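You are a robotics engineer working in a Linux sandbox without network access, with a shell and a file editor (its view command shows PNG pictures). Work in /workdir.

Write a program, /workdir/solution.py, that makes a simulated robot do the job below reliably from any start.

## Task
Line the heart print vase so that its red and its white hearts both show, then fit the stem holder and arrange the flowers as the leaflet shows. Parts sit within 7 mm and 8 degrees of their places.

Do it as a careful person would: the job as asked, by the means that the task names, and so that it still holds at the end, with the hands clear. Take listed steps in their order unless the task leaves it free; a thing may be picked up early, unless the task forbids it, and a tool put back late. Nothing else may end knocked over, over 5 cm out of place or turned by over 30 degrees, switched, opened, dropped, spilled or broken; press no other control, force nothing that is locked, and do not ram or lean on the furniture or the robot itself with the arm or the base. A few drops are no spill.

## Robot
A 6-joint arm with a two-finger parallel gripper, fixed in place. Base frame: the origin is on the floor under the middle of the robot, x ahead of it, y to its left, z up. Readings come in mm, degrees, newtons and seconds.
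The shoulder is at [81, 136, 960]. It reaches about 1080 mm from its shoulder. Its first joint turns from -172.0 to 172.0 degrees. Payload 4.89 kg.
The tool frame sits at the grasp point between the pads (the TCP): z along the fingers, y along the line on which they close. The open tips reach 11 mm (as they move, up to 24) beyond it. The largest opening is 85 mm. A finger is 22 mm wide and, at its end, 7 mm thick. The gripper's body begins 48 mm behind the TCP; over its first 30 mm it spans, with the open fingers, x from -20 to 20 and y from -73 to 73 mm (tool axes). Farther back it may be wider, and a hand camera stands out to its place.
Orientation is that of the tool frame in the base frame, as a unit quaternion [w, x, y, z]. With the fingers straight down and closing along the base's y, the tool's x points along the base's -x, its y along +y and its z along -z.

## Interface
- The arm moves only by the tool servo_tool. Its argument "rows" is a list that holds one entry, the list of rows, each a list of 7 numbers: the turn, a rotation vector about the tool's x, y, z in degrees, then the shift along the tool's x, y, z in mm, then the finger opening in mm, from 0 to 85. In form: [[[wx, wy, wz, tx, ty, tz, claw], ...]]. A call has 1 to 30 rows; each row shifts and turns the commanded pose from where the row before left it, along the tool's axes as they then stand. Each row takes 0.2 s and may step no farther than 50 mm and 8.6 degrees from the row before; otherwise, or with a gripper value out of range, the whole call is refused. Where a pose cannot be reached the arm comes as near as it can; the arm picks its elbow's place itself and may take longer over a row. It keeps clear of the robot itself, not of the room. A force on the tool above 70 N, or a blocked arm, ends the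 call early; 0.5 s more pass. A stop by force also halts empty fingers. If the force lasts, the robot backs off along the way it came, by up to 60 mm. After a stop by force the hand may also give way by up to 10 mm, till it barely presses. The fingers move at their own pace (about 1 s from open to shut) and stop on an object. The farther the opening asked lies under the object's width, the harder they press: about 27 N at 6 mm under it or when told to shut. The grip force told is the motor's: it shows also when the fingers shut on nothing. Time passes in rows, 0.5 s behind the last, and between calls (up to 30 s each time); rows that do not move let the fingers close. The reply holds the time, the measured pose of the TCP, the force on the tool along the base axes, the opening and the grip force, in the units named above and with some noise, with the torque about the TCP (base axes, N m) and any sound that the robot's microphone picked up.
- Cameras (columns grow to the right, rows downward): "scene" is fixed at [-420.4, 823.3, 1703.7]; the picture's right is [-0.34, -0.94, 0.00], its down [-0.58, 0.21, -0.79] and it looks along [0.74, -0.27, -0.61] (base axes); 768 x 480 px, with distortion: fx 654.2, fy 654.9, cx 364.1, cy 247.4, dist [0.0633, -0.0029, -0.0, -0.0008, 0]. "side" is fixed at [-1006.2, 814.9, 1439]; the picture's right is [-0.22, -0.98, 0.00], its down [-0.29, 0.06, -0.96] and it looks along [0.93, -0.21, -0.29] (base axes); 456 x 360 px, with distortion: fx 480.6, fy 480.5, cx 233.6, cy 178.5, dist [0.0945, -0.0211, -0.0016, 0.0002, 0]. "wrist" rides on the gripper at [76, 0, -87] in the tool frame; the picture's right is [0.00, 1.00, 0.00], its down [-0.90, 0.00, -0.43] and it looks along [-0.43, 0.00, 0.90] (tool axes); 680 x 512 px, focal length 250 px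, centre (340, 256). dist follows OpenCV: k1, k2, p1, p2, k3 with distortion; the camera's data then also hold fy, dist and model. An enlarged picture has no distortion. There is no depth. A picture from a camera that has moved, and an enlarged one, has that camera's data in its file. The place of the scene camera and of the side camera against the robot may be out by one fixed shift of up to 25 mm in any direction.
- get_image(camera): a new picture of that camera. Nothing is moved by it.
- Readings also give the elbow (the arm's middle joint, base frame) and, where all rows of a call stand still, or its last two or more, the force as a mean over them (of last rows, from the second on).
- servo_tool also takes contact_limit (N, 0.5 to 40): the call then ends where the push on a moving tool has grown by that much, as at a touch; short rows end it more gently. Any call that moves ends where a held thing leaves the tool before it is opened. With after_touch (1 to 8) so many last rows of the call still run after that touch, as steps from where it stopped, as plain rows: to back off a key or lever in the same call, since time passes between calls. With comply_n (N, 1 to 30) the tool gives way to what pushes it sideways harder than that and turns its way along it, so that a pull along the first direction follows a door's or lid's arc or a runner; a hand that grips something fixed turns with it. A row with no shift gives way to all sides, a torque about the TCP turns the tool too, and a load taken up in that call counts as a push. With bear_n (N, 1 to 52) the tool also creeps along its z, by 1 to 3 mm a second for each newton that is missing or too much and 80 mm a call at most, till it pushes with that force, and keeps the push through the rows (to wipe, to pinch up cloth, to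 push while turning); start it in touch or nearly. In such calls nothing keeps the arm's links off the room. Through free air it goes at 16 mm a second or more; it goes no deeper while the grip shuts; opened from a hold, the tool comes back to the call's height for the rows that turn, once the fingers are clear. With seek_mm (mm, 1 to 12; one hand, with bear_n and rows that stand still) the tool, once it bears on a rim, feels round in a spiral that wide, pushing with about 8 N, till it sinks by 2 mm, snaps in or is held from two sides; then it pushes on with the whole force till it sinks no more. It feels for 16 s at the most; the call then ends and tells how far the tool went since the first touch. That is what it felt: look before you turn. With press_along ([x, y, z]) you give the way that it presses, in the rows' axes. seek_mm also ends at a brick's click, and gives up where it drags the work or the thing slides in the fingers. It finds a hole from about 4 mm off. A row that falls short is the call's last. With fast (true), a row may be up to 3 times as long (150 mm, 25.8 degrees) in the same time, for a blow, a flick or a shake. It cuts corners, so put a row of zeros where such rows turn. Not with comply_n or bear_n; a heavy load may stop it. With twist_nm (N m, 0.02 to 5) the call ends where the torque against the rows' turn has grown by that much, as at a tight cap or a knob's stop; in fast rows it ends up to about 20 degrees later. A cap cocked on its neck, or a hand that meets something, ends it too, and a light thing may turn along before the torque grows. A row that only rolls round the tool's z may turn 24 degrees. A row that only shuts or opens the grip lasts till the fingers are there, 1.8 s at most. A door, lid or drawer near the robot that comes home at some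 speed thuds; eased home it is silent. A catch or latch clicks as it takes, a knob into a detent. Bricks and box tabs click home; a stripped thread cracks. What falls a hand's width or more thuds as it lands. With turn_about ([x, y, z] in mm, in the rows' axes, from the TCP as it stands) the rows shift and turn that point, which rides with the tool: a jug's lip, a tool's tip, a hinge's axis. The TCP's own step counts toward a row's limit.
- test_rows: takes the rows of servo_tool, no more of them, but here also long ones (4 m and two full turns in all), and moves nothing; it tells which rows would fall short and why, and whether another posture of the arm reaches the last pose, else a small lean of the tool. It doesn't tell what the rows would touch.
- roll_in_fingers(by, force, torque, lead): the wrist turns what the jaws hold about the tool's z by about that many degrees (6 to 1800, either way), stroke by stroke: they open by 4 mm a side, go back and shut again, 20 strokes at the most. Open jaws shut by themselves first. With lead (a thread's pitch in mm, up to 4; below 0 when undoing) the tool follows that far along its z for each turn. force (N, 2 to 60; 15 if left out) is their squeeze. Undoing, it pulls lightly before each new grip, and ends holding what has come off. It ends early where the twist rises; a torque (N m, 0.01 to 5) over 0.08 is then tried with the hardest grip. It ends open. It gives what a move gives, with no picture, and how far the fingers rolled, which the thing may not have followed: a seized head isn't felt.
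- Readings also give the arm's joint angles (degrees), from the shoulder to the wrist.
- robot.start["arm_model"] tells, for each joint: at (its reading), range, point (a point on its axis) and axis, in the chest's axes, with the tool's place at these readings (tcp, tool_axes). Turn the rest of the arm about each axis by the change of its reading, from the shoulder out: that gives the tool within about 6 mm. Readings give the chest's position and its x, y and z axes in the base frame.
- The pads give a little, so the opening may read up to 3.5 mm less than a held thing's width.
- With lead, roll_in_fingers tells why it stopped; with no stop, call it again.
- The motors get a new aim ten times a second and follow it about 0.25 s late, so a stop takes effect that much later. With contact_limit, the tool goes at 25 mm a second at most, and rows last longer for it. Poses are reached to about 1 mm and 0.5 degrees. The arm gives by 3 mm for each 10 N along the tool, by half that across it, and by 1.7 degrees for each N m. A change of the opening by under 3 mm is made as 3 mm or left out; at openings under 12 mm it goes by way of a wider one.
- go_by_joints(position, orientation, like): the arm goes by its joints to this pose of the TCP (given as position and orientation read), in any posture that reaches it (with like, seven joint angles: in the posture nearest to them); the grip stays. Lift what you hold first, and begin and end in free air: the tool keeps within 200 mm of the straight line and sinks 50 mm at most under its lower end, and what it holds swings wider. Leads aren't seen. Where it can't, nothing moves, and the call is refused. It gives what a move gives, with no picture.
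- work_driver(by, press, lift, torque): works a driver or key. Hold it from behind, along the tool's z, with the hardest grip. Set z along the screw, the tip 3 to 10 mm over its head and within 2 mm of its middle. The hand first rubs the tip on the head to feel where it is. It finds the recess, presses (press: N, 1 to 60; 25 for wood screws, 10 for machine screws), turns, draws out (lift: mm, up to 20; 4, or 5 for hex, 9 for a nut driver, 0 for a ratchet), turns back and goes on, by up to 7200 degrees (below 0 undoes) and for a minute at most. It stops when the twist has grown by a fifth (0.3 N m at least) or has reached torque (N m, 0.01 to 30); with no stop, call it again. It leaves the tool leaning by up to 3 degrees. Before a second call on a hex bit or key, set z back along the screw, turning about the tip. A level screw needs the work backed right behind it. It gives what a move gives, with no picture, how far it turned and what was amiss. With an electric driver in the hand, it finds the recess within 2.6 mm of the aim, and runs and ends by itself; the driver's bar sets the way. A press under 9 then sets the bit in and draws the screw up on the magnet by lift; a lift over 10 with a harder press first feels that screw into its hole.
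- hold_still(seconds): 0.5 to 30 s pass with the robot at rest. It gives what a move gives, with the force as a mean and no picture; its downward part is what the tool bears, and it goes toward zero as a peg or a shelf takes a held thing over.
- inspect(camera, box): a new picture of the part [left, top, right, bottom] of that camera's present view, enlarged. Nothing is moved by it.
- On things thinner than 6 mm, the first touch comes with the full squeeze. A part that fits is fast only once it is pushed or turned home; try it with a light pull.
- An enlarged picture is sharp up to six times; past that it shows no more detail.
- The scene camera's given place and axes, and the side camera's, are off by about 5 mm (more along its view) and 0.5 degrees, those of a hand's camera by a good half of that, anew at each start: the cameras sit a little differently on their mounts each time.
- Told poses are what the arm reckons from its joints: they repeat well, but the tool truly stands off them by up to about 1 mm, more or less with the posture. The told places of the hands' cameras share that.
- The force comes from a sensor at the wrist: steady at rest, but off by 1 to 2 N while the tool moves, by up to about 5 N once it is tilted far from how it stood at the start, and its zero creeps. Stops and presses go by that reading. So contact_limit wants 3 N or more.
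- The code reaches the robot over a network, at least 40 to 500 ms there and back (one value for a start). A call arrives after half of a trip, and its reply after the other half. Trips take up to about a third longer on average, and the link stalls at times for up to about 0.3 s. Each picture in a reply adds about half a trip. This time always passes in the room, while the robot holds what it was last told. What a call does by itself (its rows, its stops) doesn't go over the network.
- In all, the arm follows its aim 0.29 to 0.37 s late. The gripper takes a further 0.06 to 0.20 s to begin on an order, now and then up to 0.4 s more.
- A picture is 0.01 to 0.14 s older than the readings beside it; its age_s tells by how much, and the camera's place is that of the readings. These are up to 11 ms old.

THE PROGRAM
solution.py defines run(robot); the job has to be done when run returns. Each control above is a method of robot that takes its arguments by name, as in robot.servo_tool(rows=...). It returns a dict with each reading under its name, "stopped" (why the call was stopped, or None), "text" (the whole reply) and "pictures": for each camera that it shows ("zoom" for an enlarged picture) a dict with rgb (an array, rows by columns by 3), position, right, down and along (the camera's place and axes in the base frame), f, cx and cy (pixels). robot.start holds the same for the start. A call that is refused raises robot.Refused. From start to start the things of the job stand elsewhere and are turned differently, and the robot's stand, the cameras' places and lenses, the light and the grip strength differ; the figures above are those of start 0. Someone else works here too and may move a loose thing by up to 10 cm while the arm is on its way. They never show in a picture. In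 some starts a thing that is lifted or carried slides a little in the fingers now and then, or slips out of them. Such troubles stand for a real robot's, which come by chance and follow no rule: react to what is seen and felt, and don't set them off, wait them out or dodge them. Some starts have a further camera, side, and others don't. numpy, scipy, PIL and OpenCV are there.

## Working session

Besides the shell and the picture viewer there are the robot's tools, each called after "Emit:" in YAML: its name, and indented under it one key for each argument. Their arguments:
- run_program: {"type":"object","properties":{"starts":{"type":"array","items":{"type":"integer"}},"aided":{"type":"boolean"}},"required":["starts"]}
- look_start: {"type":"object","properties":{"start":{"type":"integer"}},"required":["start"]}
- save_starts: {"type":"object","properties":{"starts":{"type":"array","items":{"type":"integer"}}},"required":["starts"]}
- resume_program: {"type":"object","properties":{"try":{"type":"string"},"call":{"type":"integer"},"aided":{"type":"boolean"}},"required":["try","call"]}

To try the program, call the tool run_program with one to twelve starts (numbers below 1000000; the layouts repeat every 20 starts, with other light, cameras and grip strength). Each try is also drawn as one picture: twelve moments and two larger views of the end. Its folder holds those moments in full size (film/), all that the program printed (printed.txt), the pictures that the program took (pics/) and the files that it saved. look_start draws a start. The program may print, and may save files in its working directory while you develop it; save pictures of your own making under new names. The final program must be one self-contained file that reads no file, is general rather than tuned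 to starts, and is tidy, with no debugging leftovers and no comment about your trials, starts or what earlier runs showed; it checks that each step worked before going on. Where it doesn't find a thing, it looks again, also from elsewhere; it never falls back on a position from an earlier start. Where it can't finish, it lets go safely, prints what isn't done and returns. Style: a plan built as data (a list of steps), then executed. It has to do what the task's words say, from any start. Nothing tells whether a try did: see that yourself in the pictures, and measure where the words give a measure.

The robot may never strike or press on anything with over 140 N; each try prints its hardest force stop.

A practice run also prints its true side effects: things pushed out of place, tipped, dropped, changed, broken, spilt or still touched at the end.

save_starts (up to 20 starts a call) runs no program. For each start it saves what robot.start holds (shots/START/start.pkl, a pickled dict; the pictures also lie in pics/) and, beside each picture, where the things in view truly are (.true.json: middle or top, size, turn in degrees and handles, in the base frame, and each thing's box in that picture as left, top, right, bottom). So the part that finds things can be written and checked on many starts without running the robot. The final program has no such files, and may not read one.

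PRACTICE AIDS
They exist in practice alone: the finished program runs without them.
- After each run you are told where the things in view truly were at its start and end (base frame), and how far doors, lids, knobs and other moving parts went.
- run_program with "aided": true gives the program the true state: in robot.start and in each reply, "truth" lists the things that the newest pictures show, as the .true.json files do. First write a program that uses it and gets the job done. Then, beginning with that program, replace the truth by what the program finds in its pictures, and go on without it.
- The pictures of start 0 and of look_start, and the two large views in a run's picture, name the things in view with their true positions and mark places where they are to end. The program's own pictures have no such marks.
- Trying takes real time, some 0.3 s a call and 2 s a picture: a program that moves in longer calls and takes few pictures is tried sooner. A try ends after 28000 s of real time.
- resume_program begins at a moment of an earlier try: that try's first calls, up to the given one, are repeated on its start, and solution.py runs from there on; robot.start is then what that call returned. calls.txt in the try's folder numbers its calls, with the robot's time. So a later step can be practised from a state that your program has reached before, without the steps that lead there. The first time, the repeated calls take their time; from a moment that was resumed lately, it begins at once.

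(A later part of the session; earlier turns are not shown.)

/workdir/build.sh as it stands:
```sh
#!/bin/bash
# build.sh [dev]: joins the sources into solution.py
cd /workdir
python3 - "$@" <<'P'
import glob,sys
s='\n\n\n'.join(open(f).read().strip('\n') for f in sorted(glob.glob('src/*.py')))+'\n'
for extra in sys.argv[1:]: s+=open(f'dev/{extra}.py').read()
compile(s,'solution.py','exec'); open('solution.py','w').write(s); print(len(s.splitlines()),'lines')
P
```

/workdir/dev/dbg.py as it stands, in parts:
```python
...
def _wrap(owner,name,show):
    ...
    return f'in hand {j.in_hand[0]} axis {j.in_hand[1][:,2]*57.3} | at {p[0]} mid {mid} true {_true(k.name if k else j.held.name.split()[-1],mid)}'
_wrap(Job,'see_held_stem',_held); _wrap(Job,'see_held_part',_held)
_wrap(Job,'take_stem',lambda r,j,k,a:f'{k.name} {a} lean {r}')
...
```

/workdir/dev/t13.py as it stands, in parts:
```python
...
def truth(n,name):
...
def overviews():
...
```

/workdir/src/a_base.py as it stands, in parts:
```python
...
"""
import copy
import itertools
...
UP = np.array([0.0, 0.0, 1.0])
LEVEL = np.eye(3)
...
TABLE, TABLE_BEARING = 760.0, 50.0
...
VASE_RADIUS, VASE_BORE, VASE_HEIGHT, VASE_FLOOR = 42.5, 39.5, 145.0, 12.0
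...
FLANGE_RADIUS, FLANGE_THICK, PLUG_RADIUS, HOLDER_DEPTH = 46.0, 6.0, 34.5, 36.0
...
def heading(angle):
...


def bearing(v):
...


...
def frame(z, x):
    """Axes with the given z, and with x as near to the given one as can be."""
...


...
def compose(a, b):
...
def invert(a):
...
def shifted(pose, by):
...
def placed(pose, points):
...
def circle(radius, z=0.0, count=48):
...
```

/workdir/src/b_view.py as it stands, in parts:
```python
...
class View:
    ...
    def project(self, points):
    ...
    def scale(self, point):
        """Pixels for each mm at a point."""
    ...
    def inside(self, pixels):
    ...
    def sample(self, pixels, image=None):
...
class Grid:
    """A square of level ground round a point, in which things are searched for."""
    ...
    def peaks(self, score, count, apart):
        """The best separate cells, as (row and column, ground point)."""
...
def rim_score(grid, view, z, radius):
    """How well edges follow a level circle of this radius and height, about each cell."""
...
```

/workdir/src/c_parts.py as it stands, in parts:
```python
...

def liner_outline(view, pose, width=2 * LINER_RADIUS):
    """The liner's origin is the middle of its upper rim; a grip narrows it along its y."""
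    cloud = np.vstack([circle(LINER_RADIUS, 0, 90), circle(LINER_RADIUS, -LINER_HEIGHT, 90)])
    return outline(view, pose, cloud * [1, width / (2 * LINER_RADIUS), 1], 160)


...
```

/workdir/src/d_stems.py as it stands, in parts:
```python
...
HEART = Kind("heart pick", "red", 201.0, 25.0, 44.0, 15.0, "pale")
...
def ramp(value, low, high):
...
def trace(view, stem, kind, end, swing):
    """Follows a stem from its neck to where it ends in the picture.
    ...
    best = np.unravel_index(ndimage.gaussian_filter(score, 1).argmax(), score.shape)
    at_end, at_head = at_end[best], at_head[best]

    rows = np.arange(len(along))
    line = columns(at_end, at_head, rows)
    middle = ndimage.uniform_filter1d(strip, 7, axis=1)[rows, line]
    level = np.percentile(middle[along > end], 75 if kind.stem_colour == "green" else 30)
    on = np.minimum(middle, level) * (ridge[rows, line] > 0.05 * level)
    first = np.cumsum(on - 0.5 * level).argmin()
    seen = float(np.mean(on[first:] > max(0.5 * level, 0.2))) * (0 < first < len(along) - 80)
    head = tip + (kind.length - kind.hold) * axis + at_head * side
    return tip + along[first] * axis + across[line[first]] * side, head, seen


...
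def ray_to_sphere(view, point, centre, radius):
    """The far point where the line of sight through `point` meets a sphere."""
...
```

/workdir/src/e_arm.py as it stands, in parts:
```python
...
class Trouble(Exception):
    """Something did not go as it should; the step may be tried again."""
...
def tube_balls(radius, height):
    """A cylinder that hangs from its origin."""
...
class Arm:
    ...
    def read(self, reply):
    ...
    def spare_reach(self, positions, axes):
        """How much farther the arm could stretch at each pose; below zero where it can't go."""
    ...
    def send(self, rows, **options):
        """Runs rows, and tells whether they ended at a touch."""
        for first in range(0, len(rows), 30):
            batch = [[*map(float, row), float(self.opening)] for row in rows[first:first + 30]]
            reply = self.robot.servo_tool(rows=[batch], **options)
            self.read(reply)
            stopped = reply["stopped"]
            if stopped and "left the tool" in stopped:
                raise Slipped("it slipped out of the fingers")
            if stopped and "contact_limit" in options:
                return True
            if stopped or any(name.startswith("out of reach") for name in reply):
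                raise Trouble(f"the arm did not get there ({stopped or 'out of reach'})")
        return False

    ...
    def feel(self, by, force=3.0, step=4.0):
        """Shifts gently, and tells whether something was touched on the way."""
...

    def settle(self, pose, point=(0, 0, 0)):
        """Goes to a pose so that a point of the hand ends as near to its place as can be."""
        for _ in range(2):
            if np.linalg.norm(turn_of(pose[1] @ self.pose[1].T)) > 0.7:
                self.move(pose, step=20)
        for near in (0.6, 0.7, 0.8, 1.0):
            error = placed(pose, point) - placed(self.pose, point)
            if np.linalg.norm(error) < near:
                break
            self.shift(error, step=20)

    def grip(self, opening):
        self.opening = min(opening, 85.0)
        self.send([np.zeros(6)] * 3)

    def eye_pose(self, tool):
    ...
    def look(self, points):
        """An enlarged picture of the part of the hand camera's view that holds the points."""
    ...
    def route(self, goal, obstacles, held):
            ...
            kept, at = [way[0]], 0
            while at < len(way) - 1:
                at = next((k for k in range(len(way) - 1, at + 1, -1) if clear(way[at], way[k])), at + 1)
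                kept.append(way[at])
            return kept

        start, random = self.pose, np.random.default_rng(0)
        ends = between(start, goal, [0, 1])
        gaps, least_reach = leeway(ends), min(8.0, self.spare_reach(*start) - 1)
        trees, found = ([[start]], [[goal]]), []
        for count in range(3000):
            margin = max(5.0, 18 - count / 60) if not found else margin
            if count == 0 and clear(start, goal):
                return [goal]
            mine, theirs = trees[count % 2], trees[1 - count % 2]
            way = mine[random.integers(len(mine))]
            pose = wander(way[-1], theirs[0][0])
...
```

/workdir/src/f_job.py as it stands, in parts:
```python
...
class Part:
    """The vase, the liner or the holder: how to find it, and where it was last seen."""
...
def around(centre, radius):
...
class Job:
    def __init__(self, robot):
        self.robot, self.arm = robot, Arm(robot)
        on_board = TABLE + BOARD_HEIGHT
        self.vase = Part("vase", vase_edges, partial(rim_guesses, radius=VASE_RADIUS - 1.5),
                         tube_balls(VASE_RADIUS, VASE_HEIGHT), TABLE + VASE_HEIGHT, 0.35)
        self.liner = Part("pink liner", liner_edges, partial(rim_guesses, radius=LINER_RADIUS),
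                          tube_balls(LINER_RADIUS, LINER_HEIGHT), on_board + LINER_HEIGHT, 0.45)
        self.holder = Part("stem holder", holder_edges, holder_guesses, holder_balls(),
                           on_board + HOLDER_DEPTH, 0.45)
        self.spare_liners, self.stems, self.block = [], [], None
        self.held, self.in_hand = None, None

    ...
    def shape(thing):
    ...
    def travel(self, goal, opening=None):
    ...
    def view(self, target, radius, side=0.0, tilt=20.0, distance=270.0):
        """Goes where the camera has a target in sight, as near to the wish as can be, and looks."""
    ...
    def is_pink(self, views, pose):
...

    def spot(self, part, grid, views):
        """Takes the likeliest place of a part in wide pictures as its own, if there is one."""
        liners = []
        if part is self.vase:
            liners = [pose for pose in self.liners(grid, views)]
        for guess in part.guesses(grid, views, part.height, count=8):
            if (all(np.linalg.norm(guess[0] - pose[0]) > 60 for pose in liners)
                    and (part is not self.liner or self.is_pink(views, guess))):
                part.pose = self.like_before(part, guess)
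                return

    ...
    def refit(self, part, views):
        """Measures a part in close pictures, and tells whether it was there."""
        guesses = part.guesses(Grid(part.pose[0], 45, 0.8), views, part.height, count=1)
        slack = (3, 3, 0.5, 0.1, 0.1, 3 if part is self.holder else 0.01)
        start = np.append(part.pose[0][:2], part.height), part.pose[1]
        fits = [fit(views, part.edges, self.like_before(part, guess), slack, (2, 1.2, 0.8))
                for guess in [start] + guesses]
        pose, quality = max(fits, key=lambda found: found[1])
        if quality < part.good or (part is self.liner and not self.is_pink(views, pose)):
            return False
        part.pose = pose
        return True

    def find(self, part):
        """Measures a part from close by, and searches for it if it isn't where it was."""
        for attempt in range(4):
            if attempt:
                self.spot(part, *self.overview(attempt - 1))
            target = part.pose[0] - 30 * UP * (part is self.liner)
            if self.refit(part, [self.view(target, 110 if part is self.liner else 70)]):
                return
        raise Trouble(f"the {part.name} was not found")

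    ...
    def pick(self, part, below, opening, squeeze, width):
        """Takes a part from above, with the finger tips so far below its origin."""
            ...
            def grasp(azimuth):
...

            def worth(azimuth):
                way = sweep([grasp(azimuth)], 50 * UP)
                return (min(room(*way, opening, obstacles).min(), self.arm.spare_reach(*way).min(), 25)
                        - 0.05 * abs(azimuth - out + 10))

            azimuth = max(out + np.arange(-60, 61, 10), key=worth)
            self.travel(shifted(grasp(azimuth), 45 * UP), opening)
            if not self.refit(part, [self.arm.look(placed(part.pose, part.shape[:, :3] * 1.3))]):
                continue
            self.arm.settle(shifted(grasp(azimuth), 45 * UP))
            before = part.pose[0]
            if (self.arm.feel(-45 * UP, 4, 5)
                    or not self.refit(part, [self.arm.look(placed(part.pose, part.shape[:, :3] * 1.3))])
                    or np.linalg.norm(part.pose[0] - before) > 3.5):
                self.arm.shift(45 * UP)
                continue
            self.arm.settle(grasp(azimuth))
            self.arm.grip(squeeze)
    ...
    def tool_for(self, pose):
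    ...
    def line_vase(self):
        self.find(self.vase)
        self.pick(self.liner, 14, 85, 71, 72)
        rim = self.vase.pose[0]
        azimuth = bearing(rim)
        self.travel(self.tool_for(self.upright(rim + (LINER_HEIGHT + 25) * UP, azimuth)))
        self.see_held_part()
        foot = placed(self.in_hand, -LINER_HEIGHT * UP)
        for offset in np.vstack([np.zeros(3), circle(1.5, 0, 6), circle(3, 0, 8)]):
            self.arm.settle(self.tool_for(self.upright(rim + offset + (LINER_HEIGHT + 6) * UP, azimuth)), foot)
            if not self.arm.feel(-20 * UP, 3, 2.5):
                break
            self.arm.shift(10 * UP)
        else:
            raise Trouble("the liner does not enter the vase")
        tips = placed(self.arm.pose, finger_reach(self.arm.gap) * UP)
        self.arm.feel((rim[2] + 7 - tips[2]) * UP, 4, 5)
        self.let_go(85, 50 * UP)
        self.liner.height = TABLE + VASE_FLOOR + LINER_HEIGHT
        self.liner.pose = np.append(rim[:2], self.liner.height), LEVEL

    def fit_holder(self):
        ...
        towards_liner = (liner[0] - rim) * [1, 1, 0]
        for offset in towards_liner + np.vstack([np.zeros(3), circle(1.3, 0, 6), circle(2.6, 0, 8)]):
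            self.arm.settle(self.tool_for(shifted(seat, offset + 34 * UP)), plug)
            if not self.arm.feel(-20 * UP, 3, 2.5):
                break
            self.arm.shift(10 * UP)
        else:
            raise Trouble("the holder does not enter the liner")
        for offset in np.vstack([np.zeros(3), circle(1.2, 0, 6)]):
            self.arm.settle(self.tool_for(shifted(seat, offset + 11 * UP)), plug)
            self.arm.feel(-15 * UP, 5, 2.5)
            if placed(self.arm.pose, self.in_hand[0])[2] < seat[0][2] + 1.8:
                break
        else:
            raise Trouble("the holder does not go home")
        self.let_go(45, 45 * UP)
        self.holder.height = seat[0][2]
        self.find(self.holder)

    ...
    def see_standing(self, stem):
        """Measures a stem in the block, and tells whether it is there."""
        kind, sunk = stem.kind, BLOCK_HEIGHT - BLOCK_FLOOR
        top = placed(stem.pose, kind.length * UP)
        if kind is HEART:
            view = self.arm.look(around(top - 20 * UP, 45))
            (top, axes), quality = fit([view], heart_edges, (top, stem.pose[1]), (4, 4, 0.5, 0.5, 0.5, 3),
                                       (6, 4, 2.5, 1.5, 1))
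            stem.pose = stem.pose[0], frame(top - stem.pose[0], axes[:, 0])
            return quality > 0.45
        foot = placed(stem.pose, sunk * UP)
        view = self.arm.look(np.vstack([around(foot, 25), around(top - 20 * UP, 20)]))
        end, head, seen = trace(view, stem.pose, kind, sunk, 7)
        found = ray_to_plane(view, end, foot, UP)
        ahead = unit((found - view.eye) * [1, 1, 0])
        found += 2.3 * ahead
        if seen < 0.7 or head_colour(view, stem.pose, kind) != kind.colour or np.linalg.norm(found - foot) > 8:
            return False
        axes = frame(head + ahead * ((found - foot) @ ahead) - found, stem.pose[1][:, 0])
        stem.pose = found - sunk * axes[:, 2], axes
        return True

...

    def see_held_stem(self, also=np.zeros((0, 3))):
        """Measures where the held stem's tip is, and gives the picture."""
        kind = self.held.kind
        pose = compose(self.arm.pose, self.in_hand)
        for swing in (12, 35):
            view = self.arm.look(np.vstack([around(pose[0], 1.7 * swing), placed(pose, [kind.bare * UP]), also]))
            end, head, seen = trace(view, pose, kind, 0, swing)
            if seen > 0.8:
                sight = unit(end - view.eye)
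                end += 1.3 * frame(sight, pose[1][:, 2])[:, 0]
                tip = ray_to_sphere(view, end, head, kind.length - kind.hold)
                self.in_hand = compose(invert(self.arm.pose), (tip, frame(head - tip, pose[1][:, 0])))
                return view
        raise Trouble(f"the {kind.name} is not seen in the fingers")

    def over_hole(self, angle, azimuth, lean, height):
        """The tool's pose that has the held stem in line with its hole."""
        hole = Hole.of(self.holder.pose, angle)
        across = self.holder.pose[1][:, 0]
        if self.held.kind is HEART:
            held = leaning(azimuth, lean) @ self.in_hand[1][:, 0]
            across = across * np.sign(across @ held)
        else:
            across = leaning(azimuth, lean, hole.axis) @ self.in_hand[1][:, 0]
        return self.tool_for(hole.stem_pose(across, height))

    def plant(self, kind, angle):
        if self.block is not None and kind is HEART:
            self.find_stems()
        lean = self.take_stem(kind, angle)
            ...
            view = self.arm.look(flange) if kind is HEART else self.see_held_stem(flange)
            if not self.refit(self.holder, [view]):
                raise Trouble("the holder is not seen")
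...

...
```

View /workdir/v/a.png

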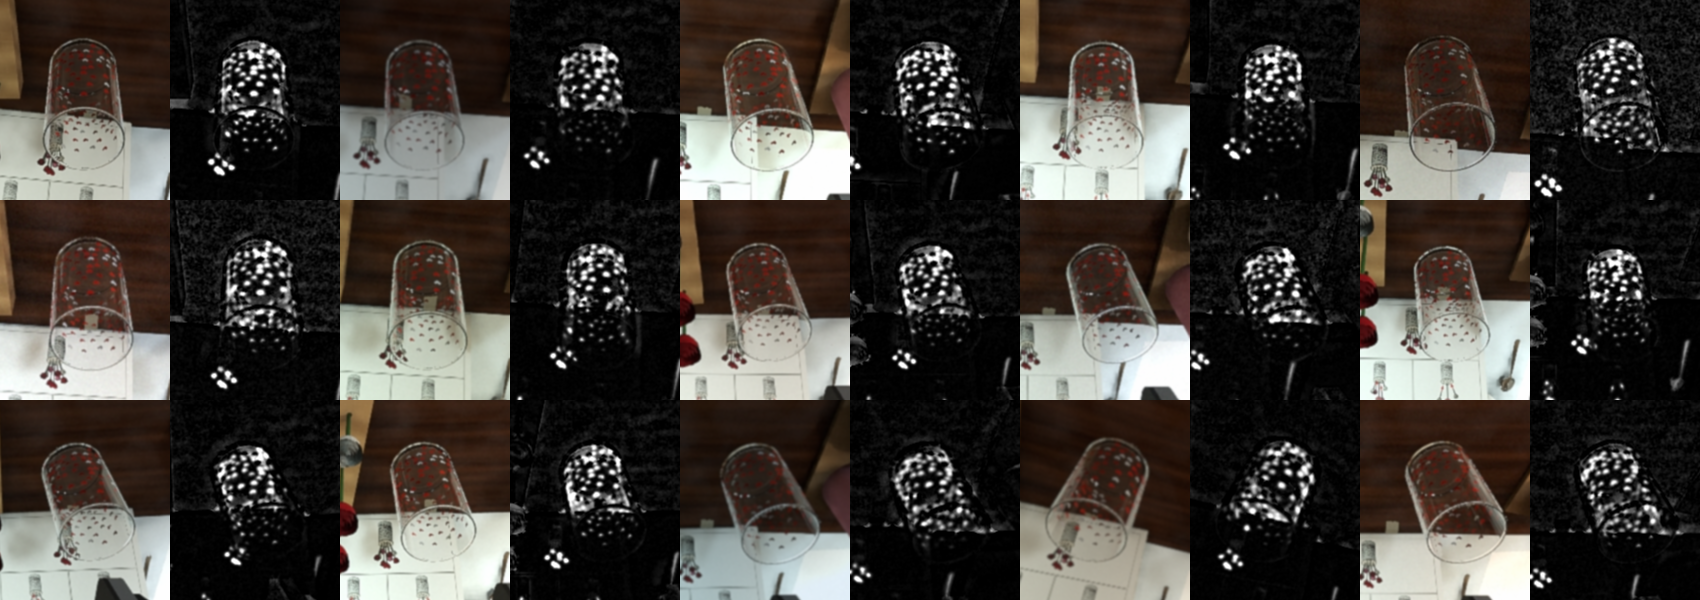

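```bash
cd /workdir && python3 - <<'P'
s=open('src/c_parts.py').read()
s=s.replace('''def liner_outline(''','''def heart_print(view, rims):
    """The share of small red specks on a vase whose rim would have its middle at each point."""
    r, g, b = np.moveaxis(view.rgb + 4, -1, 0)
    size = int(15 * view.scale(np.reshape(rims, (-1, 3)).mean(0))) | 1
    specks = ramp(cv2.morphologyEx((r - 1.3 * np.maximum(g, b)) / (r + 30), cv2.MORPH_TOPHAT,
                                   np.ones((size, size), np.uint8)), 0.08, 0.2)
    specks = cv2.blur(specks, (size, size))
    spots = [view.project(rims + point) for z in (-130, -100, -70) for point in circle(20, z, 5)]
    return np.mean([np.minimum(view.sample(spot, specks), 0.3) * view.inside(spot) for spot in spots], 0)


def vase_guesses(grid, views, z, count):
    rim = sum(rim_score(grid, v, z, VASE_RADIUS - 1.5) for v in views)
    hearts = np.mean([heart_print(v, grid.points + z * UP) for v in views], 0)
    return [(point + z * UP, LEVEL) for _, point in grid.peaks(rim * hearts ** 2, count, 25)]


def liner_outline(''',1)
open('src/c_parts.py','w').write(s)
P
cat > dev/t14.py <<'P'
import sys; sys.path.insert(0,'dev')
from t13 import *
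for n,views in overviews():
    c=np.array(truth(n,'heart print vase')['centre']); grid=Grid(830*heading(50),450,2.0); z=905.
    t=time.time()
    rim = sum(rim_score(grid, v, z, VASE_RADIUS - 1.5) for v in views)
    hearts = np.mean([heart_print(v, grid.points + z * UP) for v in views], 0)
    sc=rim*hearts**2
    print(n,f'{time.time()-t:.1f}s',' | '.join(f'{np.linalg.norm((p-c)[:2]):.0f} s{1000*sc[k]:.1f} r{rim[k]:.2f} h{hearts[k]:.2f}' for k,p in grid.peaks(sc,4,25)))
P
python3 dev/t14.py
```

```text
0 0.7s 3 s103.8 r1.47 h0.27 | 130 s5.8 r0.34 h0.13 | 84 s4.9 r0.64 h0.09 | 110 s4.9 r0.36 h0.12
1 0.7s 5 s63.2 r0.95 h0.26 | 139 s3.0 r0.37 h0.09 | 287 s2.4 r0.16 h0.12 | 467 s1.9 r0.25 h0.09
2 0.7s 3 s80.7 r1.13 h0.27 | 311 s3.9 r0.25 h0.12 | 317 s3.4 r0.22 h0.12 | 234 s2.4 r0.38 h0.08
3 0.7s 3 s65.8 r1.04 h0.25 | 133 s8.3 r0.59 h0.12 | 111 s5.6 r0.36 h0.12 | 100 s4.4 r0.38 h0.11
4 0.6s 3 s98.5 r1.57 h0.25 | 305 s4.1 r0.20 h0.14 | 276 s3.9 r0.21 h0.14 | 201 s2.6 r0.29 h0.09
5 0.6s 3 s113.9 r1.51 h0.27 | 153 s3.4 r0.40 h0.09 | 144 s2.9 r0.33 h0.09 | 319 s2.9 r0.26 h0.11
8 0.7s 2 s83.0 r1.23 h0.26 | 339 s3.9 r0.40 h0.10 | 122 s3.8 r0.38 h0.10 | 231 s3.3 r0.30 h0.10
20 0.8s 4 s89.3 r1.23 h0.27 | 277 s9.0 r0.22 h0.20 | 108 s6.0 r0.39 h0.12 | 130 s4.7 r0.89 h0.07
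22 0.7s 1 s86.5 r1.17 h0.27 | 304 s8.5 r0.33 h0.16 | 352 s2.9 r0.28 h0.10 | 373 s2.5 r0.26 h0.10
23 0.7s 3 s69.6 r1.09 h0.25 | 242 s11.4 r0.34 h0.18 | 131 s10.4 r0.86 h0.11 | 117 s6.8 r0.32 h0.15
26 0.7s 4 s53.6 r0.95 h0.24 | 224 s11.3 r0.45 h0.16 | 286 s6.1 r0.40 h0.12 | 284 s4.4 r0.34 h0.11
29 0.7s 4 s82.8 r1.26 h0.26 | 257 s11.0 r0.32 h0.18 | 111 s7.4 r0.49 h0.12 | 151 s5.4 r0.51 h0.10
30 0.7s 4 s51.5 r1.01 h0.23 | 339 s7.6 r0.25 h0.18 | 306 s6.8 r0.26 h0.16 | 209 s4.5 r0.77 h0.08
33 0.7s 4 s40.7 r0.94 h0.21 | 280 s2.3 r0.30 h0.09 | 420 s1.9 r0.24 h0.09 | 427 s1.8 r0.23 h0.09
37 0.7s 4 s53.9 r1.06 h0.23 | 328 s6.9 r0.19 h0.19 | 302 s5.8 r0.21 h0.17 | 292 s2.9 r0.38 h0.09
```

```bash
cd /workdir && python3 - <<'P'
import re
def sub(f,a,b,n=1):
    s=open(f).read(); assert a in s,(f,a); open(f,'w').write(s.replace(a,b,n))
J='src/f_job.py'; A='src/e_arm.py'; D='src/d_stems.py'
sub(J,'''Part("vase", vase_edges, partial(rim_guesses, radius=VASE_RADIUS - 1.5),
                         tube_balls(VASE_RADIUS, VASE_HEIGHT), TABLE + VASE_HEIGHT, 0.35)''','''Part("vase", vase_edges, vase_guesses, tube_balls(VASE_RADIUS, VASE_HEIGHT),
                         TABLE + VASE_HEIGHT, 0.45)''')
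sub(J,'''        liners = []
        if part is self.vase:
            liners = [pose for pose in self.liners(grid, views)]
        for guess in part.guesses(grid, views, part.height, count=8):
            if (all(np.linalg.norm(guess[0] - pose[0]) > 60 for pose in liners)
                    and (part is not self.liner or self.is_pink(views, guess))):
''','''        for guess in part.guesses(grid, views, part.height, count=8):
            if self.looks_right(part, views, guess):
''')
sub(J,'''    def spot(self''','''    def looks_right(self, part, views, pose):
        if part is self.vase:
            return max(heart_print(v, pose[0][None])[0] for v in views) > 0.07
        return part is not self.liner or self.is_pink(views, pose)

    def spot(self''')
sub(J,"if quality < part.good or (part is self.liner and not self.is_pink(views, pose)):","if quality < part.good or not self.looks_right(part, views, pose):")
sub(J,"[self.view(target, 110 if part is self.liner else 70)]","[self.view(target, 70 if part is self.holder else 110)]")
sub(J,"target = part.pose[0] - 30 * UP * (part is self.liner)","target = part.pose[0] - 30 * UP * (part is not self.holder)")
sub(J,"self.pick(self.liner, 14, 85, 71, 72)","self.pick(self.liner, 14, 85, 69, 71)")
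sub(J,"if not self.refit(part, [self.arm.look(placed(part.pose, part.shape[:, :3] * 1.3))]):\n                continue\n            self.arm.settle(shifted(grasp(azimuth), 45 * UP))","if not self.refit(part, [self.arm.look(placed(part.pose, part.shape[:, :3] * 1.3))]):\n                continue\n            self.arm.settle(shifted(grasp(azimuth), 45 * UP))")
sub(J,'''        for offset in np.vstack([np.zeros(3), circle(1.2, 0, 6)]):
            self.arm.settle(self.tool_for(shifted(seat, offset + 11 * UP)), plug)
            self.arm.feel(-15 * UP, 5, 2.5)
            if placed(self.arm.pose, self.in_hand[0])[2] < seat[0][2] + 1.8:
                break
        else:
''','''        for attempt in range(3):
            self.arm.settle(self.tool_for(shifted(seat, 11 * UP)), plug)
            self.arm.feel(-15 * UP, 5, 2.5)
            if placed(self.arm.pose, self.in_hand[0])[2] > seat[0][2] + 2:
                self.arm.seek(-UP, 8 + 2 * attempt, 4)
            if placed(self.arm.pose, self.in_hand[0])[2] < seat[0][2] + 2:
                break
        else:
''')
sub(A,'''            if stopped and "contact_limit" in options:''','''            if stopped and options:''')
sub(A,'''    def settle(self''','''    def seek(self, way, force, width):
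        """Bears on a rim and feels round till the held thing sinks in."""
        self.send([np.zeros(6)] * 2, bear_n=force, seek_mm=width,
                  press_along=(way @ self.pose[1]).tolist())

    def settle(self''')
sub(A,'''        self.send([np.zeros(6)] * 3)
''','''        for _ in range(3):
            with contextlib.suppress(Slipped):
                self.send([np.zeros(6)] * 3)
                return
''')
sub('src/a_base.py','import copy','import contextlib\nimport copy')
sub(A,"min(8.0, self.spare_reach(*start) - 1)","min(8.0, self.spare_reach(*ends).min() - 1)")
# stems
sub(D,'''    first = np.cumsum(on - 0.5 * level).argmin()
    seen = float(np.mean(on[first:] > max(0.5 * level, 0.2))) * (0 < first < len(along) - 80)''','''    gain = on - 0.5 * level
    first = np.cumsum(np.where((gain < 0) & (along > end + swing + 4), 0.05 * gain, gain)).argmin()
    seen = float(np.mean(on[first:] > max(0.5 * level, 0.2))) * (0 < first < len(along) - 80)''')
s=open(J).read()
a=s.index("    def see_held_stem("); b=s.index("    def over_hole(")
s=s[:a]+'''    def tip_seen(self, view, swing):
        """The held stem's pose as a picture shows it, and the share of it that is seen."""
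        kind, pose = self.held.kind, compose(self.arm.pose, self.in_hand)
        end, head, seen = trace(view, pose, kind, 0, swing)
        end += 1.3 * frame(end - view.eye, pose[1][:, 2])[:, 0]
        tip = ray_to_sphere(view, end, head, kind.length - kind.hold)
        return (tip, frame(head - tip, pose[1][:, 0])), seen

    def see_held_stem(self, axes):
        """Measures the held stem in front of the vase, where nothing hides it."""
        out = heading(bearing(self.holder.pose[0]))
        tip = self.holder.pose[0] - 150 * out + 60 * np.cross(UP, out) + 25 * UP
        self.travel((tip - axes @ self.in_hand[0], axes))
        kind, pose = self.held.kind, compose(self.arm.pose, self.in_hand)
        for swing in (12, 35):
            view = self.arm.look(np.vstack([around(pose[0], 1.7 * swing), placed(pose, [kind.bare * UP])]))
            found, seen = self.tip_seen(view, swing)
            if seen > 0.8:
                self.in_hand = compose(invert(self.arm.pose), found)
                return
        raise Trouble(f"the {kind.name} is not seen in the fingers")

'''+s[b:]
a=s.index("            if kind is HEART:\n                out = heading(bearing(hole.mouth))"); b=s.index("            if not self.refit(self.holder, [view]):")
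s=s[:a]+'''            self.see_held_stem(self.over_hole(angle, azimuth, lean, 14)[1])
            self.travel(self.over_hole(angle, azimuth, lean, 14))
            pose = compose(self.arm.pose, self.in_hand)
            view = self.arm.look(np.vstack([placed(self.holder.pose, circle(FLANGE_RADIUS + 4, 0, 8)),
                                            placed(pose, [kind.bare * UP])]))
            if kind is not HEART:
                self.tip_seen(view, 6)
'''+s[b:]
open(J,'w').write(s)
sub('dev/dbg.py',"_wrap(Job,'see_held_stem',_held);","_wrap(Job,'tip_seen',lambda r,j,*a:f'{r[0][0]-placed(j.arm.pose,j.in_hand[0])}'); _wrap(_G,'heart_print',lambda r,*a:f'{r.max():.2f}'); _wrap(Job,'see_held_stem',_held);")
P
./build.sh dbg
```

```text
1424 lines
```

Emit:
run_program:
  starts: [3,4,6,7,9,10]
  aided: true

```text
start 3: the program ran to its end; ended at 386 s after 234 calls; force stops 0; side effects: none; picture: runs/020_start3/film.png
truly, at the start (base frame, mm): heart print vase middle [560.0, 692.0, 833.0], turned 44.0 degrees; pink card liner middle [424.0, 788.0, 831.0], turned -49.0 degrees; stem holder middle [344.0, 719.0, 796.0], turned -49.0 degrees; heart pick middle [680.0, 545.0, 864.0], turned -46.0 degrees; red rose middle [626.0, 599.0, 847.0], turned -46.0 degrees; white rosebud middle [537.0, 511.0, 831.0], turned -46.0 degrees; red rose middle [731.0, 492.0, 847.0], turned -46.0 degrees; pink rosebud middle [589.0, 459.0, 830.0], turned -46.0 degrees; red rose middle [582.0, 556.0, 848.0], turned -46.0 degrees; white rosebud middle [641.0, 405.0, 831.0], turned -46.0 degrees; red rose middle [685.0, 447.0, 848.0], turned -46.0 degrees; pink rosebud middle [632.0, 501.0, 831.0], turned -46.0 degrees; red card liner middle [261.0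, 811.0, 831.0], turned -49.0 degrees
truly, at the end (base frame, mm): heart print vase middle [561.0, 691.0, 833.0], turned 47.0 degrees; pink card liner middle [560.0, 691.0, 836.0], turned -47.0 degrees; stem holder middle [561.0, 691.0, 903.0], turned -34.0 degrees; heart pick middle [561.0, 694.0, 994.0], turned -32.0 degrees; red rose middle [523.0, 714.0, 960.0], turned -107.0 degrees; white rosebud middle [598.0, 698.0, 944.0], turned 27.0 degrees; red rose middle [537.0, 655.0, 960.0], turned -86.0 degrees; pink rosebud middle [553.0, 729.0, 944.0], turned -94.0 degrees; red rose middle [584.0, 728.0, 960.0], turned -38.0 degrees; white rosebud middle [523.0, 683.0, 944.0], turned -48.0 degrees; red rose middle [596.0, 666.0, 960.0], turned 4.0 degrees; pink rosebud middle [567.0, 653.0, 944.0], turned 25.0 degrees
truly, parts that move: butterfly box flap turns from 0 (shut) to 95 (open) degrees: -0 at the start, -0 to -0 on the way, -0 at the end
All done.

start 4: the program ran to its end; ended at 376 s after 196 calls; force stops 0; side effects: none; picture: runs/020_start4/film.png
truly, at the start (base frame, mm): heart print vase middle [479.0, 668.0, 833.0], turned 56.0 degrees; pink card liner middle [383.0, 839.0, 831.0], turned -44.0 degrees; stem holder middle [309.0, 763.0, 796.0], turned -44.0 degrees; heart pick middle [704.0, 527.0, 864.0], turned -54.0 degrees; red rose middle [658.0, 588.0, 847.0], turned -54.0 degrees; white rosebud middle [559.0, 514.0, 831.0], turned -54.0 degrees; red rose middle [747.0, 467.0, 847.0], turned -54.0 degrees; pink rosebud middle [603.0, 454.0, 830.0], turned -54.0 degrees; red rose middle [609.0, 552.0, 848.0], turned -54.0 degrees; white rosebud middle [647.0, 393.0, 830.0], turned -54.0 degrees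; red rose middle [696.0, 430.0, 848.0], turned -54.0 degrees; pink rosebud middle [652.0, 491.0, 831.0], turned -54.0 degrees
truly, at the end (base frame, mm): heart print vase middle [479.0, 668.0, 833.0], turned 57.0 degrees; pink card liner middle [480.0, 668.0, 836.0], turned -48.0 degrees; stem holder middle [479.0, 668.0, 903.0], turned -32.0 degrees; heart pick middle [479.0, 670.0, 994.0], turned -32.0 degrees; red rose middle [658.0, 588.0, 847.0], turned -54.0 degrees; white rosebud middle [442.0, 658.0, 944.0], turned -42.0 degrees; red rose middle [747.0, 467.0, 847.0], turned -54.0 degrees; pink rosebud middle [470.0, 705.0, 944.0], turned -125.0 degrees; red rose middle [609.0, 552.0, 848.0], turned -54.0 degrees; white rosebud middle [516.0, 675.0, 944.0], turned 32.0 degrees; red rose middle [696.0, 430.0, 848.0], turned -54.0 degrees; pink rosebud middle [652.0, 491.0, 831.0], turned -54.0 degrees; stem block middle [653.0, 491.0, 780.0], turned -54.0 degrees; leaflet middle [745.0, 702.0, 893.0], turned -44.0 degrees; string art plaque middle [1050.0, 476.0, 918.0], turned -142.0 degrees; butterfly box flap middle [1037.0, 525.0, 816.0], turned to -0.0 degrees (shut 0.0, open 95.0)
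truly, parts that move: butterfly box flap turns from 0 (shut) to 95 (open) degrees: -0 at the start, -0 to -0 on the way, -0 at the end
Could not put a pink rosebud in the hole at 315 degrees: no pink rosebud could be taken.
Not done: put a pink rosebud in the hole at 315 degrees; put a red rose in the hole at 90 degrees; put a red rose in the hole at 0 degrees; put a red rose in the hole at 180 degrees; put a red rose in the hole at 270 degrees; take the hand clear

start 6: the program ran to its end; ended at 393 s after 237 calls; force stops 0; side effects: none; picture: runs/020_start6/film.png
truly, at the start (base frame, mm): heart print vase middle [537.0, 662.0, 833.0], turned 27.0 degrees; pink card liner middle [401.0, 841.0, 831.0], turned -33.0 degrees; stem holder middle [343.0, 752.0, 796.0], turned -33.0 degrees; heart pick middle [699.0, 535.0, 864.0], turned -44.0 degrees; red rose middle [643.0, 588.0, 847.0], turned -44.0 degrees; white rosebud middle [558.0, 498.0, 831.0], turned -44.0 degrees; red rose middle [751.0, 483.0, 847.0], turned -44.0 degrees; pink rosebud middle [610.0, 447.0, 831.0], turned -44.0 degrees; red rose middle [600.0, 544.0, 848.0], turned -44.0 degrees; white rosebud middle [664.0, 395.0, 831.0], turned -44.0 degrees; red rose middle [707.0, 438.0, 848.0], turned -44.0 degrees; pink rosebud middle [653.0, 490.0, 831.0], turned -44.0 degrees; red card liner middle [238.0, 817.0, 831.0], turned -33.0 degrees
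truly, at the end (base frame, mm): heart print vase middle [537.0, 663.0, 833.0], turned 34.0 degrees; pink card liner middle [538.0, 663.0, 835.0], turned -30.0 degrees; stem holder middle [538.0, 664.0, 903.0], turned -31.0 degrees; heart pick middle [537.0, 666.0, 994.0], turned -30.0 degrees; red rose middle [500.0, 685.0, 960.0], turned -98.0 degrees; white rosebud middle [575.0, 673.0, 944.0], turned 39.0 degrees; red rose middle [516.0, 626.0, 960.0], turned -86.0 degrees; pink rosebud middle [528.0, 701.0, 944.0], turned -110.0 degrees; red rose middle [561.0, 701.0, 960.0], turned -65.0 degrees; white rosebud middle [501.0, 654.0, 944.0], turned -40.0 degrees; red rose middle [575.0, 640.0, 960.0], turned 22.0 degrees; pink rosebud middle [546.0, 626.0, 944.0], turned 28.0 degrees
truly, parts that move: butterfly box flap turns from 0 (shut) to 95 (open) degrees: -0 at the start, -0 to -0 on the way, -0 at the end; easel strut turns from 0 (shut) to 45 (open) degrees: 45.2 at the start, 45.2 to 45.2 on the way, 45.2 at the end
All done.

start 7: the program ran to its end; ended at 407 s after 267 calls; force stops 0; side effects: none; picture: runs/020_start7/film.png
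truly, at the start (base frame, mm): heart print vase middle [528.0, 686.0, 833.0], turned 50.0 degrees; pink card liner middle [400.0, 814.0, 831.0], turned -48.0 degrees; stem holder middle [322.0, 743.0, 796.0], turned -48.0 degrees; heart pick middle [694.0, 522.0, 864.0], turned -57.0 degrees; red rose middle [652.0, 585.0, 847.0], turned -57.0 degrees; white rosebud middle [548.0, 516.0, 831.0], turned -57.0 degrees; red rose middle [734.0, 459.0, 847.0], turned -57.0 degrees; pink rosebud middle [589.0, 455.0, 830.0], turned -57.0 degrees; red rose middle [601.0, 552.0, 848.0], turned -57.0 degrees; white rosebud middle [630.0, 392.0, 830.0], turned -57.0 degrees; red rose middle [681.0, 425.0, 848.0], turned -57.0 degrees; pink rosebud middle [640.0, 488.0, 831.0], turned -57.0 degrees
truly, at the end (base frame, mm): heart print vase middle [528.0, 687.0, 833.0], turned 52.0 degrees; pink card liner middle [527.0, 686.0, 835.0], turned -47.0 degrees; stem holder middle [527.0, 686.0, 903.0], turned -35.0 degrees; heart pick middle [526.0, 688.0, 994.0], turned -44.0 degrees; red rose middle [503.0, 649.0, 960.0], turned 4.0 degrees; white rosebud middle [490.0, 678.0, 944.0], turned -51.0 degrees; red rose middle [491.0, 709.0, 960.0], turned -69.0 degrees; pink rosebud middle [519.0, 723.0, 944.0], turned -126.0 degrees; red rose middle [562.0, 659.0, 960.0], turned -19.0 degrees; white rosebud middle [565.0, 693.0, 944.0], turned 38.0 degrees; red rose middle [552.0, 722.0, 960.0], turned -37.0 degrees; pink rosebud middle [533.0, 648.0, 944.0], turned -103.0 degrees
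truly, parts that move: butterfly box flap turns from 0 (shut) to 95 (open) degrees: -0 at the start, -0 to -0 on the way, -0 at the end; easel strut turns from 0 (shut) to 45 (open) degrees: 45.2 at the start, 45.2 to 45.2 on the way, 45.2 at the end
All done.

start 9: the program ran to its end; ended at 155 s after 66 calls; force stops 0; side effects: stem holder is still touched; picture: runs/020_start9/film.png
truly, at the start (base frame, mm): heart print vase middle [552.0, 660.0, 833.0], turned 51.0 degrees; pink card liner middle [388.0, 834.0, 831.0], turned -49.0 degrees; stem holder middle [308.0, 765.0, 796.0], turned -49.0 degrees; heart pick middle [697.0, 527.0, 864.0], turned -56.0 degrees; red rose middle [653.0, 590.0, 847.0], turned -56.0 degrees; white rosebud middle [551.0, 519.0, 831.0], turned -56.0 degrees; red rose middle [738.0, 466.0, 847.0], turned -56.0 degrees; pink rosebud middle [593.0, 458.0, 831.0], turned -56.0 degrees; red rose middle [603.0, 556.0, 848.0], turned -56.0 degrees; white rosebud middle [635.0, 397.0, 831.0], turned -56.0 degrees; red rose middle [685.0, 430.0, 848.0], turned -56.0 degrees; pink rosebud middle [643.0, 492.0, 831.0], turned -56.0 degrees
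truly, at the end (base frame, mm): heart print vase middle [553.0, 660.0, 833.0], turned 51.0 degrees; pink card liner middle [553.0, 661.0, 836.0], turned -41.0 degrees; stem holder middle [552.0, 661.0, 909.0], turned -29.0 degrees; heart pick middle [697.0, 527.0, 864.0], turned -56.0 degrees; red rose middle [653.0, 590.0, 847.0], turned -56.0 degrees; white rosebud middle [551.0, 519.0, 831.0], turned -56.0 degrees; red rose middle [738.0, 466.0, 847.0], turned -56.0 degrees; pink rosebud middle [593.0, 458.0, 831.0], turned -56.0 degrees; red rose middle [603.0, 556.0, 848.0], turned -56.0 degrees; white rosebud middle [635.0, 397.0, 831.0], turned -56.0 degrees; red rose middle [685.0, 430.0, 848.0], turned -56.0 degrees; pink rosebud middle [643.0, 492.0, 831.0], turned -56.0 degrees; stem block middle [644.0, 493.0, 780.0], turned -56.0 degrees; leaflet middle [784.0, 679.0, 893.0], turned -45.0 degrees; liner board middle [307.0, 846.0, 764.0], turned -49.0 degrees; teaspoon middle [605.0, 951.0, 767.0], turned 47.0 degrees
Could not fit the stem holder: the holder does not go home.
Not done: fit the stem holder; put a heart pick in the middle hole; put a white rosebud in the hole at 45 degrees; put a white rosebud in the hole at 225 degrees; put a pink rosebud in the hole at 135 degrees; put a pink rosebud in the hole at 315 degrees; put a red rose in the hole at 90 degrees; put a red rose in the hole at 0 degrees; put a red rose in the hole at 180 degrees; put a red rose in the hole at 270 degrees; take the hand clear

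start 10: the program ran to its end; ended at 378 s after 230 calls; force stops 0; side effects: none; picture: runs/020_start10/film.png
truly, at the start (base frame, mm): heart print vase middle [481.0, 692.0, 833.0], turned 22.0 degrees; pink card liner middle [394.0, 807.0, 831.0], turned -49.0 degrees; stem holder middle [314.0, 737.0, 796.0], turned -49.0 degrees; heart pick middle [677.0, 539.0, 864.0], turned -31.0 degrees; red rose middle [611.0, 577.0, 847.0], turned -31.0 degrees; white rosebud middle [549.0, 470.0, 831.0], turned -31.0 degrees; red rose middle [740.0, 500.0, 847.0], turned -31.0 degrees; pink rosebud middle [612.0, 433.0, 831.0], turned -31.0 degrees; red rose middle [580.0, 525.0, 848.0], turned -31.0 degrees; white rosebud middle [676.0, 394.0, 831.0], turned -31.0 degrees; red rose middle [708.0, 446.0, 848.0], turned -31.0 degrees; pink rosebud middle [643.0, 485.0, 831.0], turned -31.0 degrees
truly, at the end (base frame, mm): heart print vase middle [481.0, 692.0, 833.0], turned 22.0 degrees; pink card liner middle [481.0, 691.0, 836.0], turned -46.0 degrees; stem holder middle [481.0, 691.0, 903.0], turned -34.0 degrees; heart pick middle [483.0, 692.0, 994.0], turned -36.0 degrees; red rose middle [445.0, 715.0, 960.0], turned -51.0 degrees; white rosebud middle [519.0, 697.0, 944.0], turned 63.0 degrees; red rose middle [457.0, 654.0, 960.0], turned 36.0 degrees; pink rosebud middle [473.0, 728.0, 944.0], turned -92.0 degrees; red rose middle [505.0, 727.0, 960.0], turned 1.0 degrees; white rosebud middle [444.0, 684.0, 944.0], turned -43.0 degrees; red rose middle [516.0, 665.0, 960.0], turned 32.0 degrees; pink rosebud middle [487.0, 653.0, 944.0], turned 26.0 degrees
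truly, parts that move: butterfly box flap turns from 0 (shut) to 95 (open) degrees: -0 at the start, -0 to -0 on the way, -0 at the end; easel strut turns from 0 (shut) to 45 (open) degrees: 45.2 at the start, 45.2 to 45.2 on the way, 45.2 at the end
All done.
```

View /workdir/runs/020_start10/film.png

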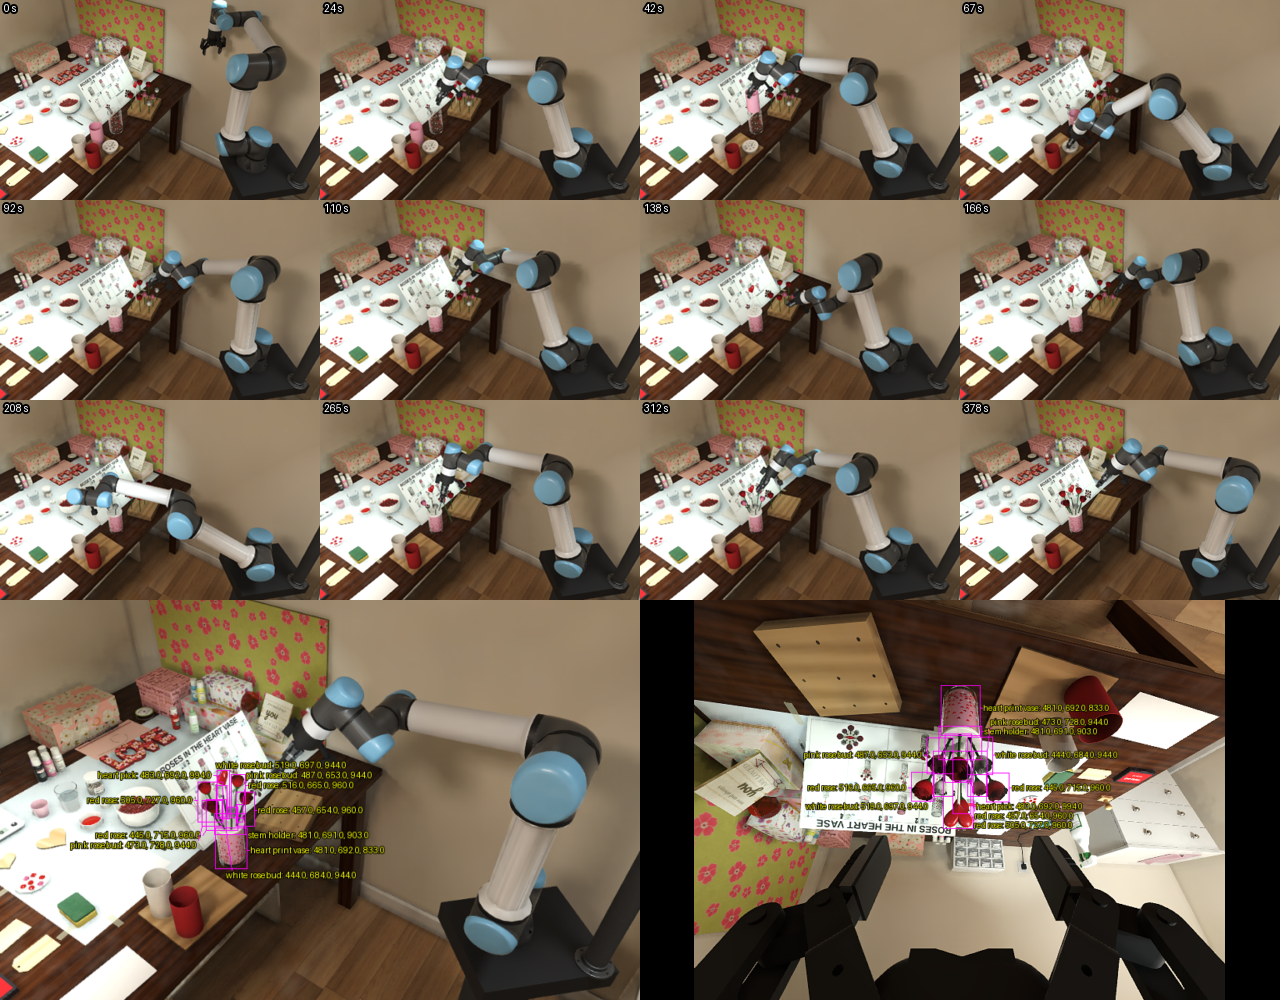

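```bash
cd /workdir; sed -n '/=== step 7/,$p' runs/020_start4/log.txt | cut -c1-170 | grep -v "look<\|route" | head -40; echo ----;  sed -n '/=== step 2/,$p' runs/020_start9/log.txt | cut -c1-220 | grep -v "look<\|route" | tail -28
```

```text
=== step 7 plant ['pink rosebud', 315] after call 176 wall 540s cpu 14s
177  343.5 travel<take_stem<plant             24 [653.9 486.2 942. ] F [ 1.  -0.7  0.2] g 45.6 0.1  
       > trace pink rosebud end[-0.6 -1.1 48.4] head[ -0.7  -1.3 123. ] seen=0.90 
179  347.6 travel<view<find_stems             11 [ 527.8  433.4 1054.8] F [ 0.5 -0.4 -0.2] g 85.3 0.1  
181  350.8 travel<view<find_stems             7 [ 606.   361.5 1054.2] F [ 0.3 -0.2  0. ] g 85.3 0.1  
       > find_block [652.5 490.8 763. ] yaw -54 r0.90 p0.92 r0.99 r0.89 r0.94 (0.6s)
183  354.3 travel<take_stem<plant             5 [652.3 485.9 941.3] F [ 0.5 -0.7  0.3] g 45.1 0.1  
       > trace pink rosebud end[-0.6 -1.1 47.9] head[ -1.   -1.7 123. ] seen=0.83 
185  358.3 travel<view<find_stems             11 [ 528.4  433.  1055.1] F [-0.2 -0.9  0. ] g 85.3 0.1  
187  361.4 travel<view<find_stems             7 [ 606.3  361.9 1054.6] F [0.1 0.1 0.4] g 85.3 0.1  
       > find_block [652.5 490.8 763. ] yaw -54 r0.93 p0.91 r0.99 r0.85 r0.95 (0.6s)
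189  364.9 travel<take_stem<plant             5 [652.6 486.5 941.9] F [ 1.1 -1.2  0.2] g 45.1 0.2  
       > trace pink rosebud end[-0.5 -0.9 50.1] head[ -0.7  -1.3 123. ] seen=0.94 
191  368.9 travel<view<find_stems             11 [ 527.6  431.8 1054.3] F [ 0.8  0.  -0.3] g 85.3 0.0  
193  372.1 travel<view<find_stems             7 [ 605.6  361.4 1054.6] F [0.5 0.  0.4] g 85.3 0.0  
       > find_block [652.5 490.8 763. ] yaw -54 r0.95 p0.98 r0.99 r0.85 r0.95 (0.6s)
195  375.7 travel<take_stem<plant             5 [652.8 486.4 940.2] F [ 0.9 -0.3  1. ] g 45.1 0.1  
       > trace pink rosebud end[-0.5 -0.9 49.6] head[ -0.7  -1.3 123. ] seen=0.98 
----
       > fit holder_edges [307.8 764.5 804.7] d[ 0.2 -0.8  0.7] turn[-0.1 -0.1  0.2] q=0.97 
 44   69.3 settle<pick<fit_holder             1 [302.5 756.3 878.7] F [-0.1 -0.7 -0.1] g 44.8 0.0  
 45   72.4 feel<pick<fit_holder               10 [302.4 756.5 834.2] F [-0.1 -0.6  0.1] g 44.8 0.1  
       > fit holder_edges [307.4 764.4 804.4] d[-0.4 -0.1  0.4] turn[-0.  -0.1 -0.1] q=0.87 
       > fit holder_edges [307.4 764.4 804.4] d[0.6 0.1 0.4] turn[-0.1 -0.1  1.7] q=0.88 
 47   74.1 settle<pick<fit_holder             1 [302.1 755.6 833. ] F [ 0.2 -0.3 -0.2] g 44.8 0.0  
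 48   76.2 grip<pick<fit_holder               3 [302.1 755.6 833.1] F [ 0.  -0.8 -0.2] g 21.6 28.2  
 49   78.3 pick<fit_holder                    6 [301.9 755.3 883.1] F [-0.1 -0.2 -1.1] g 21.6 28.9  
       > best_turn yaw -40 (2.1s)
 50   83.8 travel<fit_holder                  10 [548.2 650.  994.5] F [-0.3  0.  -1.2] g 21.6 28.1  
       > fit holder_edges [552.  660.2 965.7] d[-0.   0.4 -0.1] turn[-0.2 -0.3  0. ] q=0.84 
       > fit holder_edges [552.  660.1 965.7] d[-0.   0.4 -0.1] turn[-0.2 -0.3  0. ] q=0.84 
       > see_held_part in hand [ 2.3  0.4 30.7] axis [-23.9   0.4 -52.1] | at [552.  660.2 965.7] mid [552.  660.2 965.7] true [([553.0, 660.0, 957.0], -40.0, 0, [929.0, 985.0])] 
 52   85.6 settle<fit_holder                  2 [549.1 651.  973.7] F [-0.1 -0.2 -0.3] g 21.6 28.3  
 53   88.3 feel<fit_holder                    9 [549.8 651.2 953.8] F [ 0.7 -0.2  0.1] g 21.6 28.4  
 54   89.5 settle<fit_holder                  1 [547.9 649.7 951.1] F [-0.2 -1.  -0.5] g 21.6 28.4  
 55   91.3 feel<fit_holder                    7 [548.  649.6 946.2] F [ 0.3 -0.3  0.5] g 21.6 28.3 stopped in row 6: the force on the tool changed by as much as was aske 
 56  108.9 seek<fit_holder                    2 [548.2 649.2 944.7] F [1.2 0.6 7.6] g 21.1 27.6  
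 57  110.1 settle<fit_holder                  1 [547.2 649.9 946.5] F [ 0.4 -1.  -1. ] g 21.1 28.0  
 58  111.2 settle<fit_holder                  1 [548.6 650.2 950.3] F [ 0.4 -0.5 -1.5] g 21.1 28.1  
 59  112.3 settle<fit_holder                  1 [548.1 649.3 951.1] F [ 0.1 -0.6 -1.2] g 21.1 28.4  
 60  114.3 feel<fit_holder                    7 [547.9 649.  944.9] F [-0.2 -0.5  0.6] g 21.1 27.8 stopped in row 6: the force on the tool changed by as much as was aske 
 61  131.9 seek<fit_holder                    2 [548.  648.9 944.1] F [ 0.  -0.5  6.5] g 21.1 27.9  
 62  133.1 settle<fit_holder                  1 [548.5 650.1 946.6] F [ 0.1 -0.4 -0.7] g 21.1 28.1  
 63  134.2 settle<fit_holder                  1 [548.4 650.1 951.4] F [ 0.2 -0.3 -1. ] g 21.1 27.8  
 64  135.3 settle<fit_holder                  1 [548.4 650.1 951.4] F [ 0.5 -0.3 -0.9] g 21.1 27.8  
 65  137.4 feel<fit_holder                    7 [547.7 649.2 944.4] F [-0.1 -0.3  0.4] g 21.1 28.3 stopped in row 7: the force on the tool changed by as much as was aske 
 66  154.9 seek<fit_holder                    2 [548.1 649.4 944.1] F [0.6 1.4 6.4] g 21.1 27.5  
```

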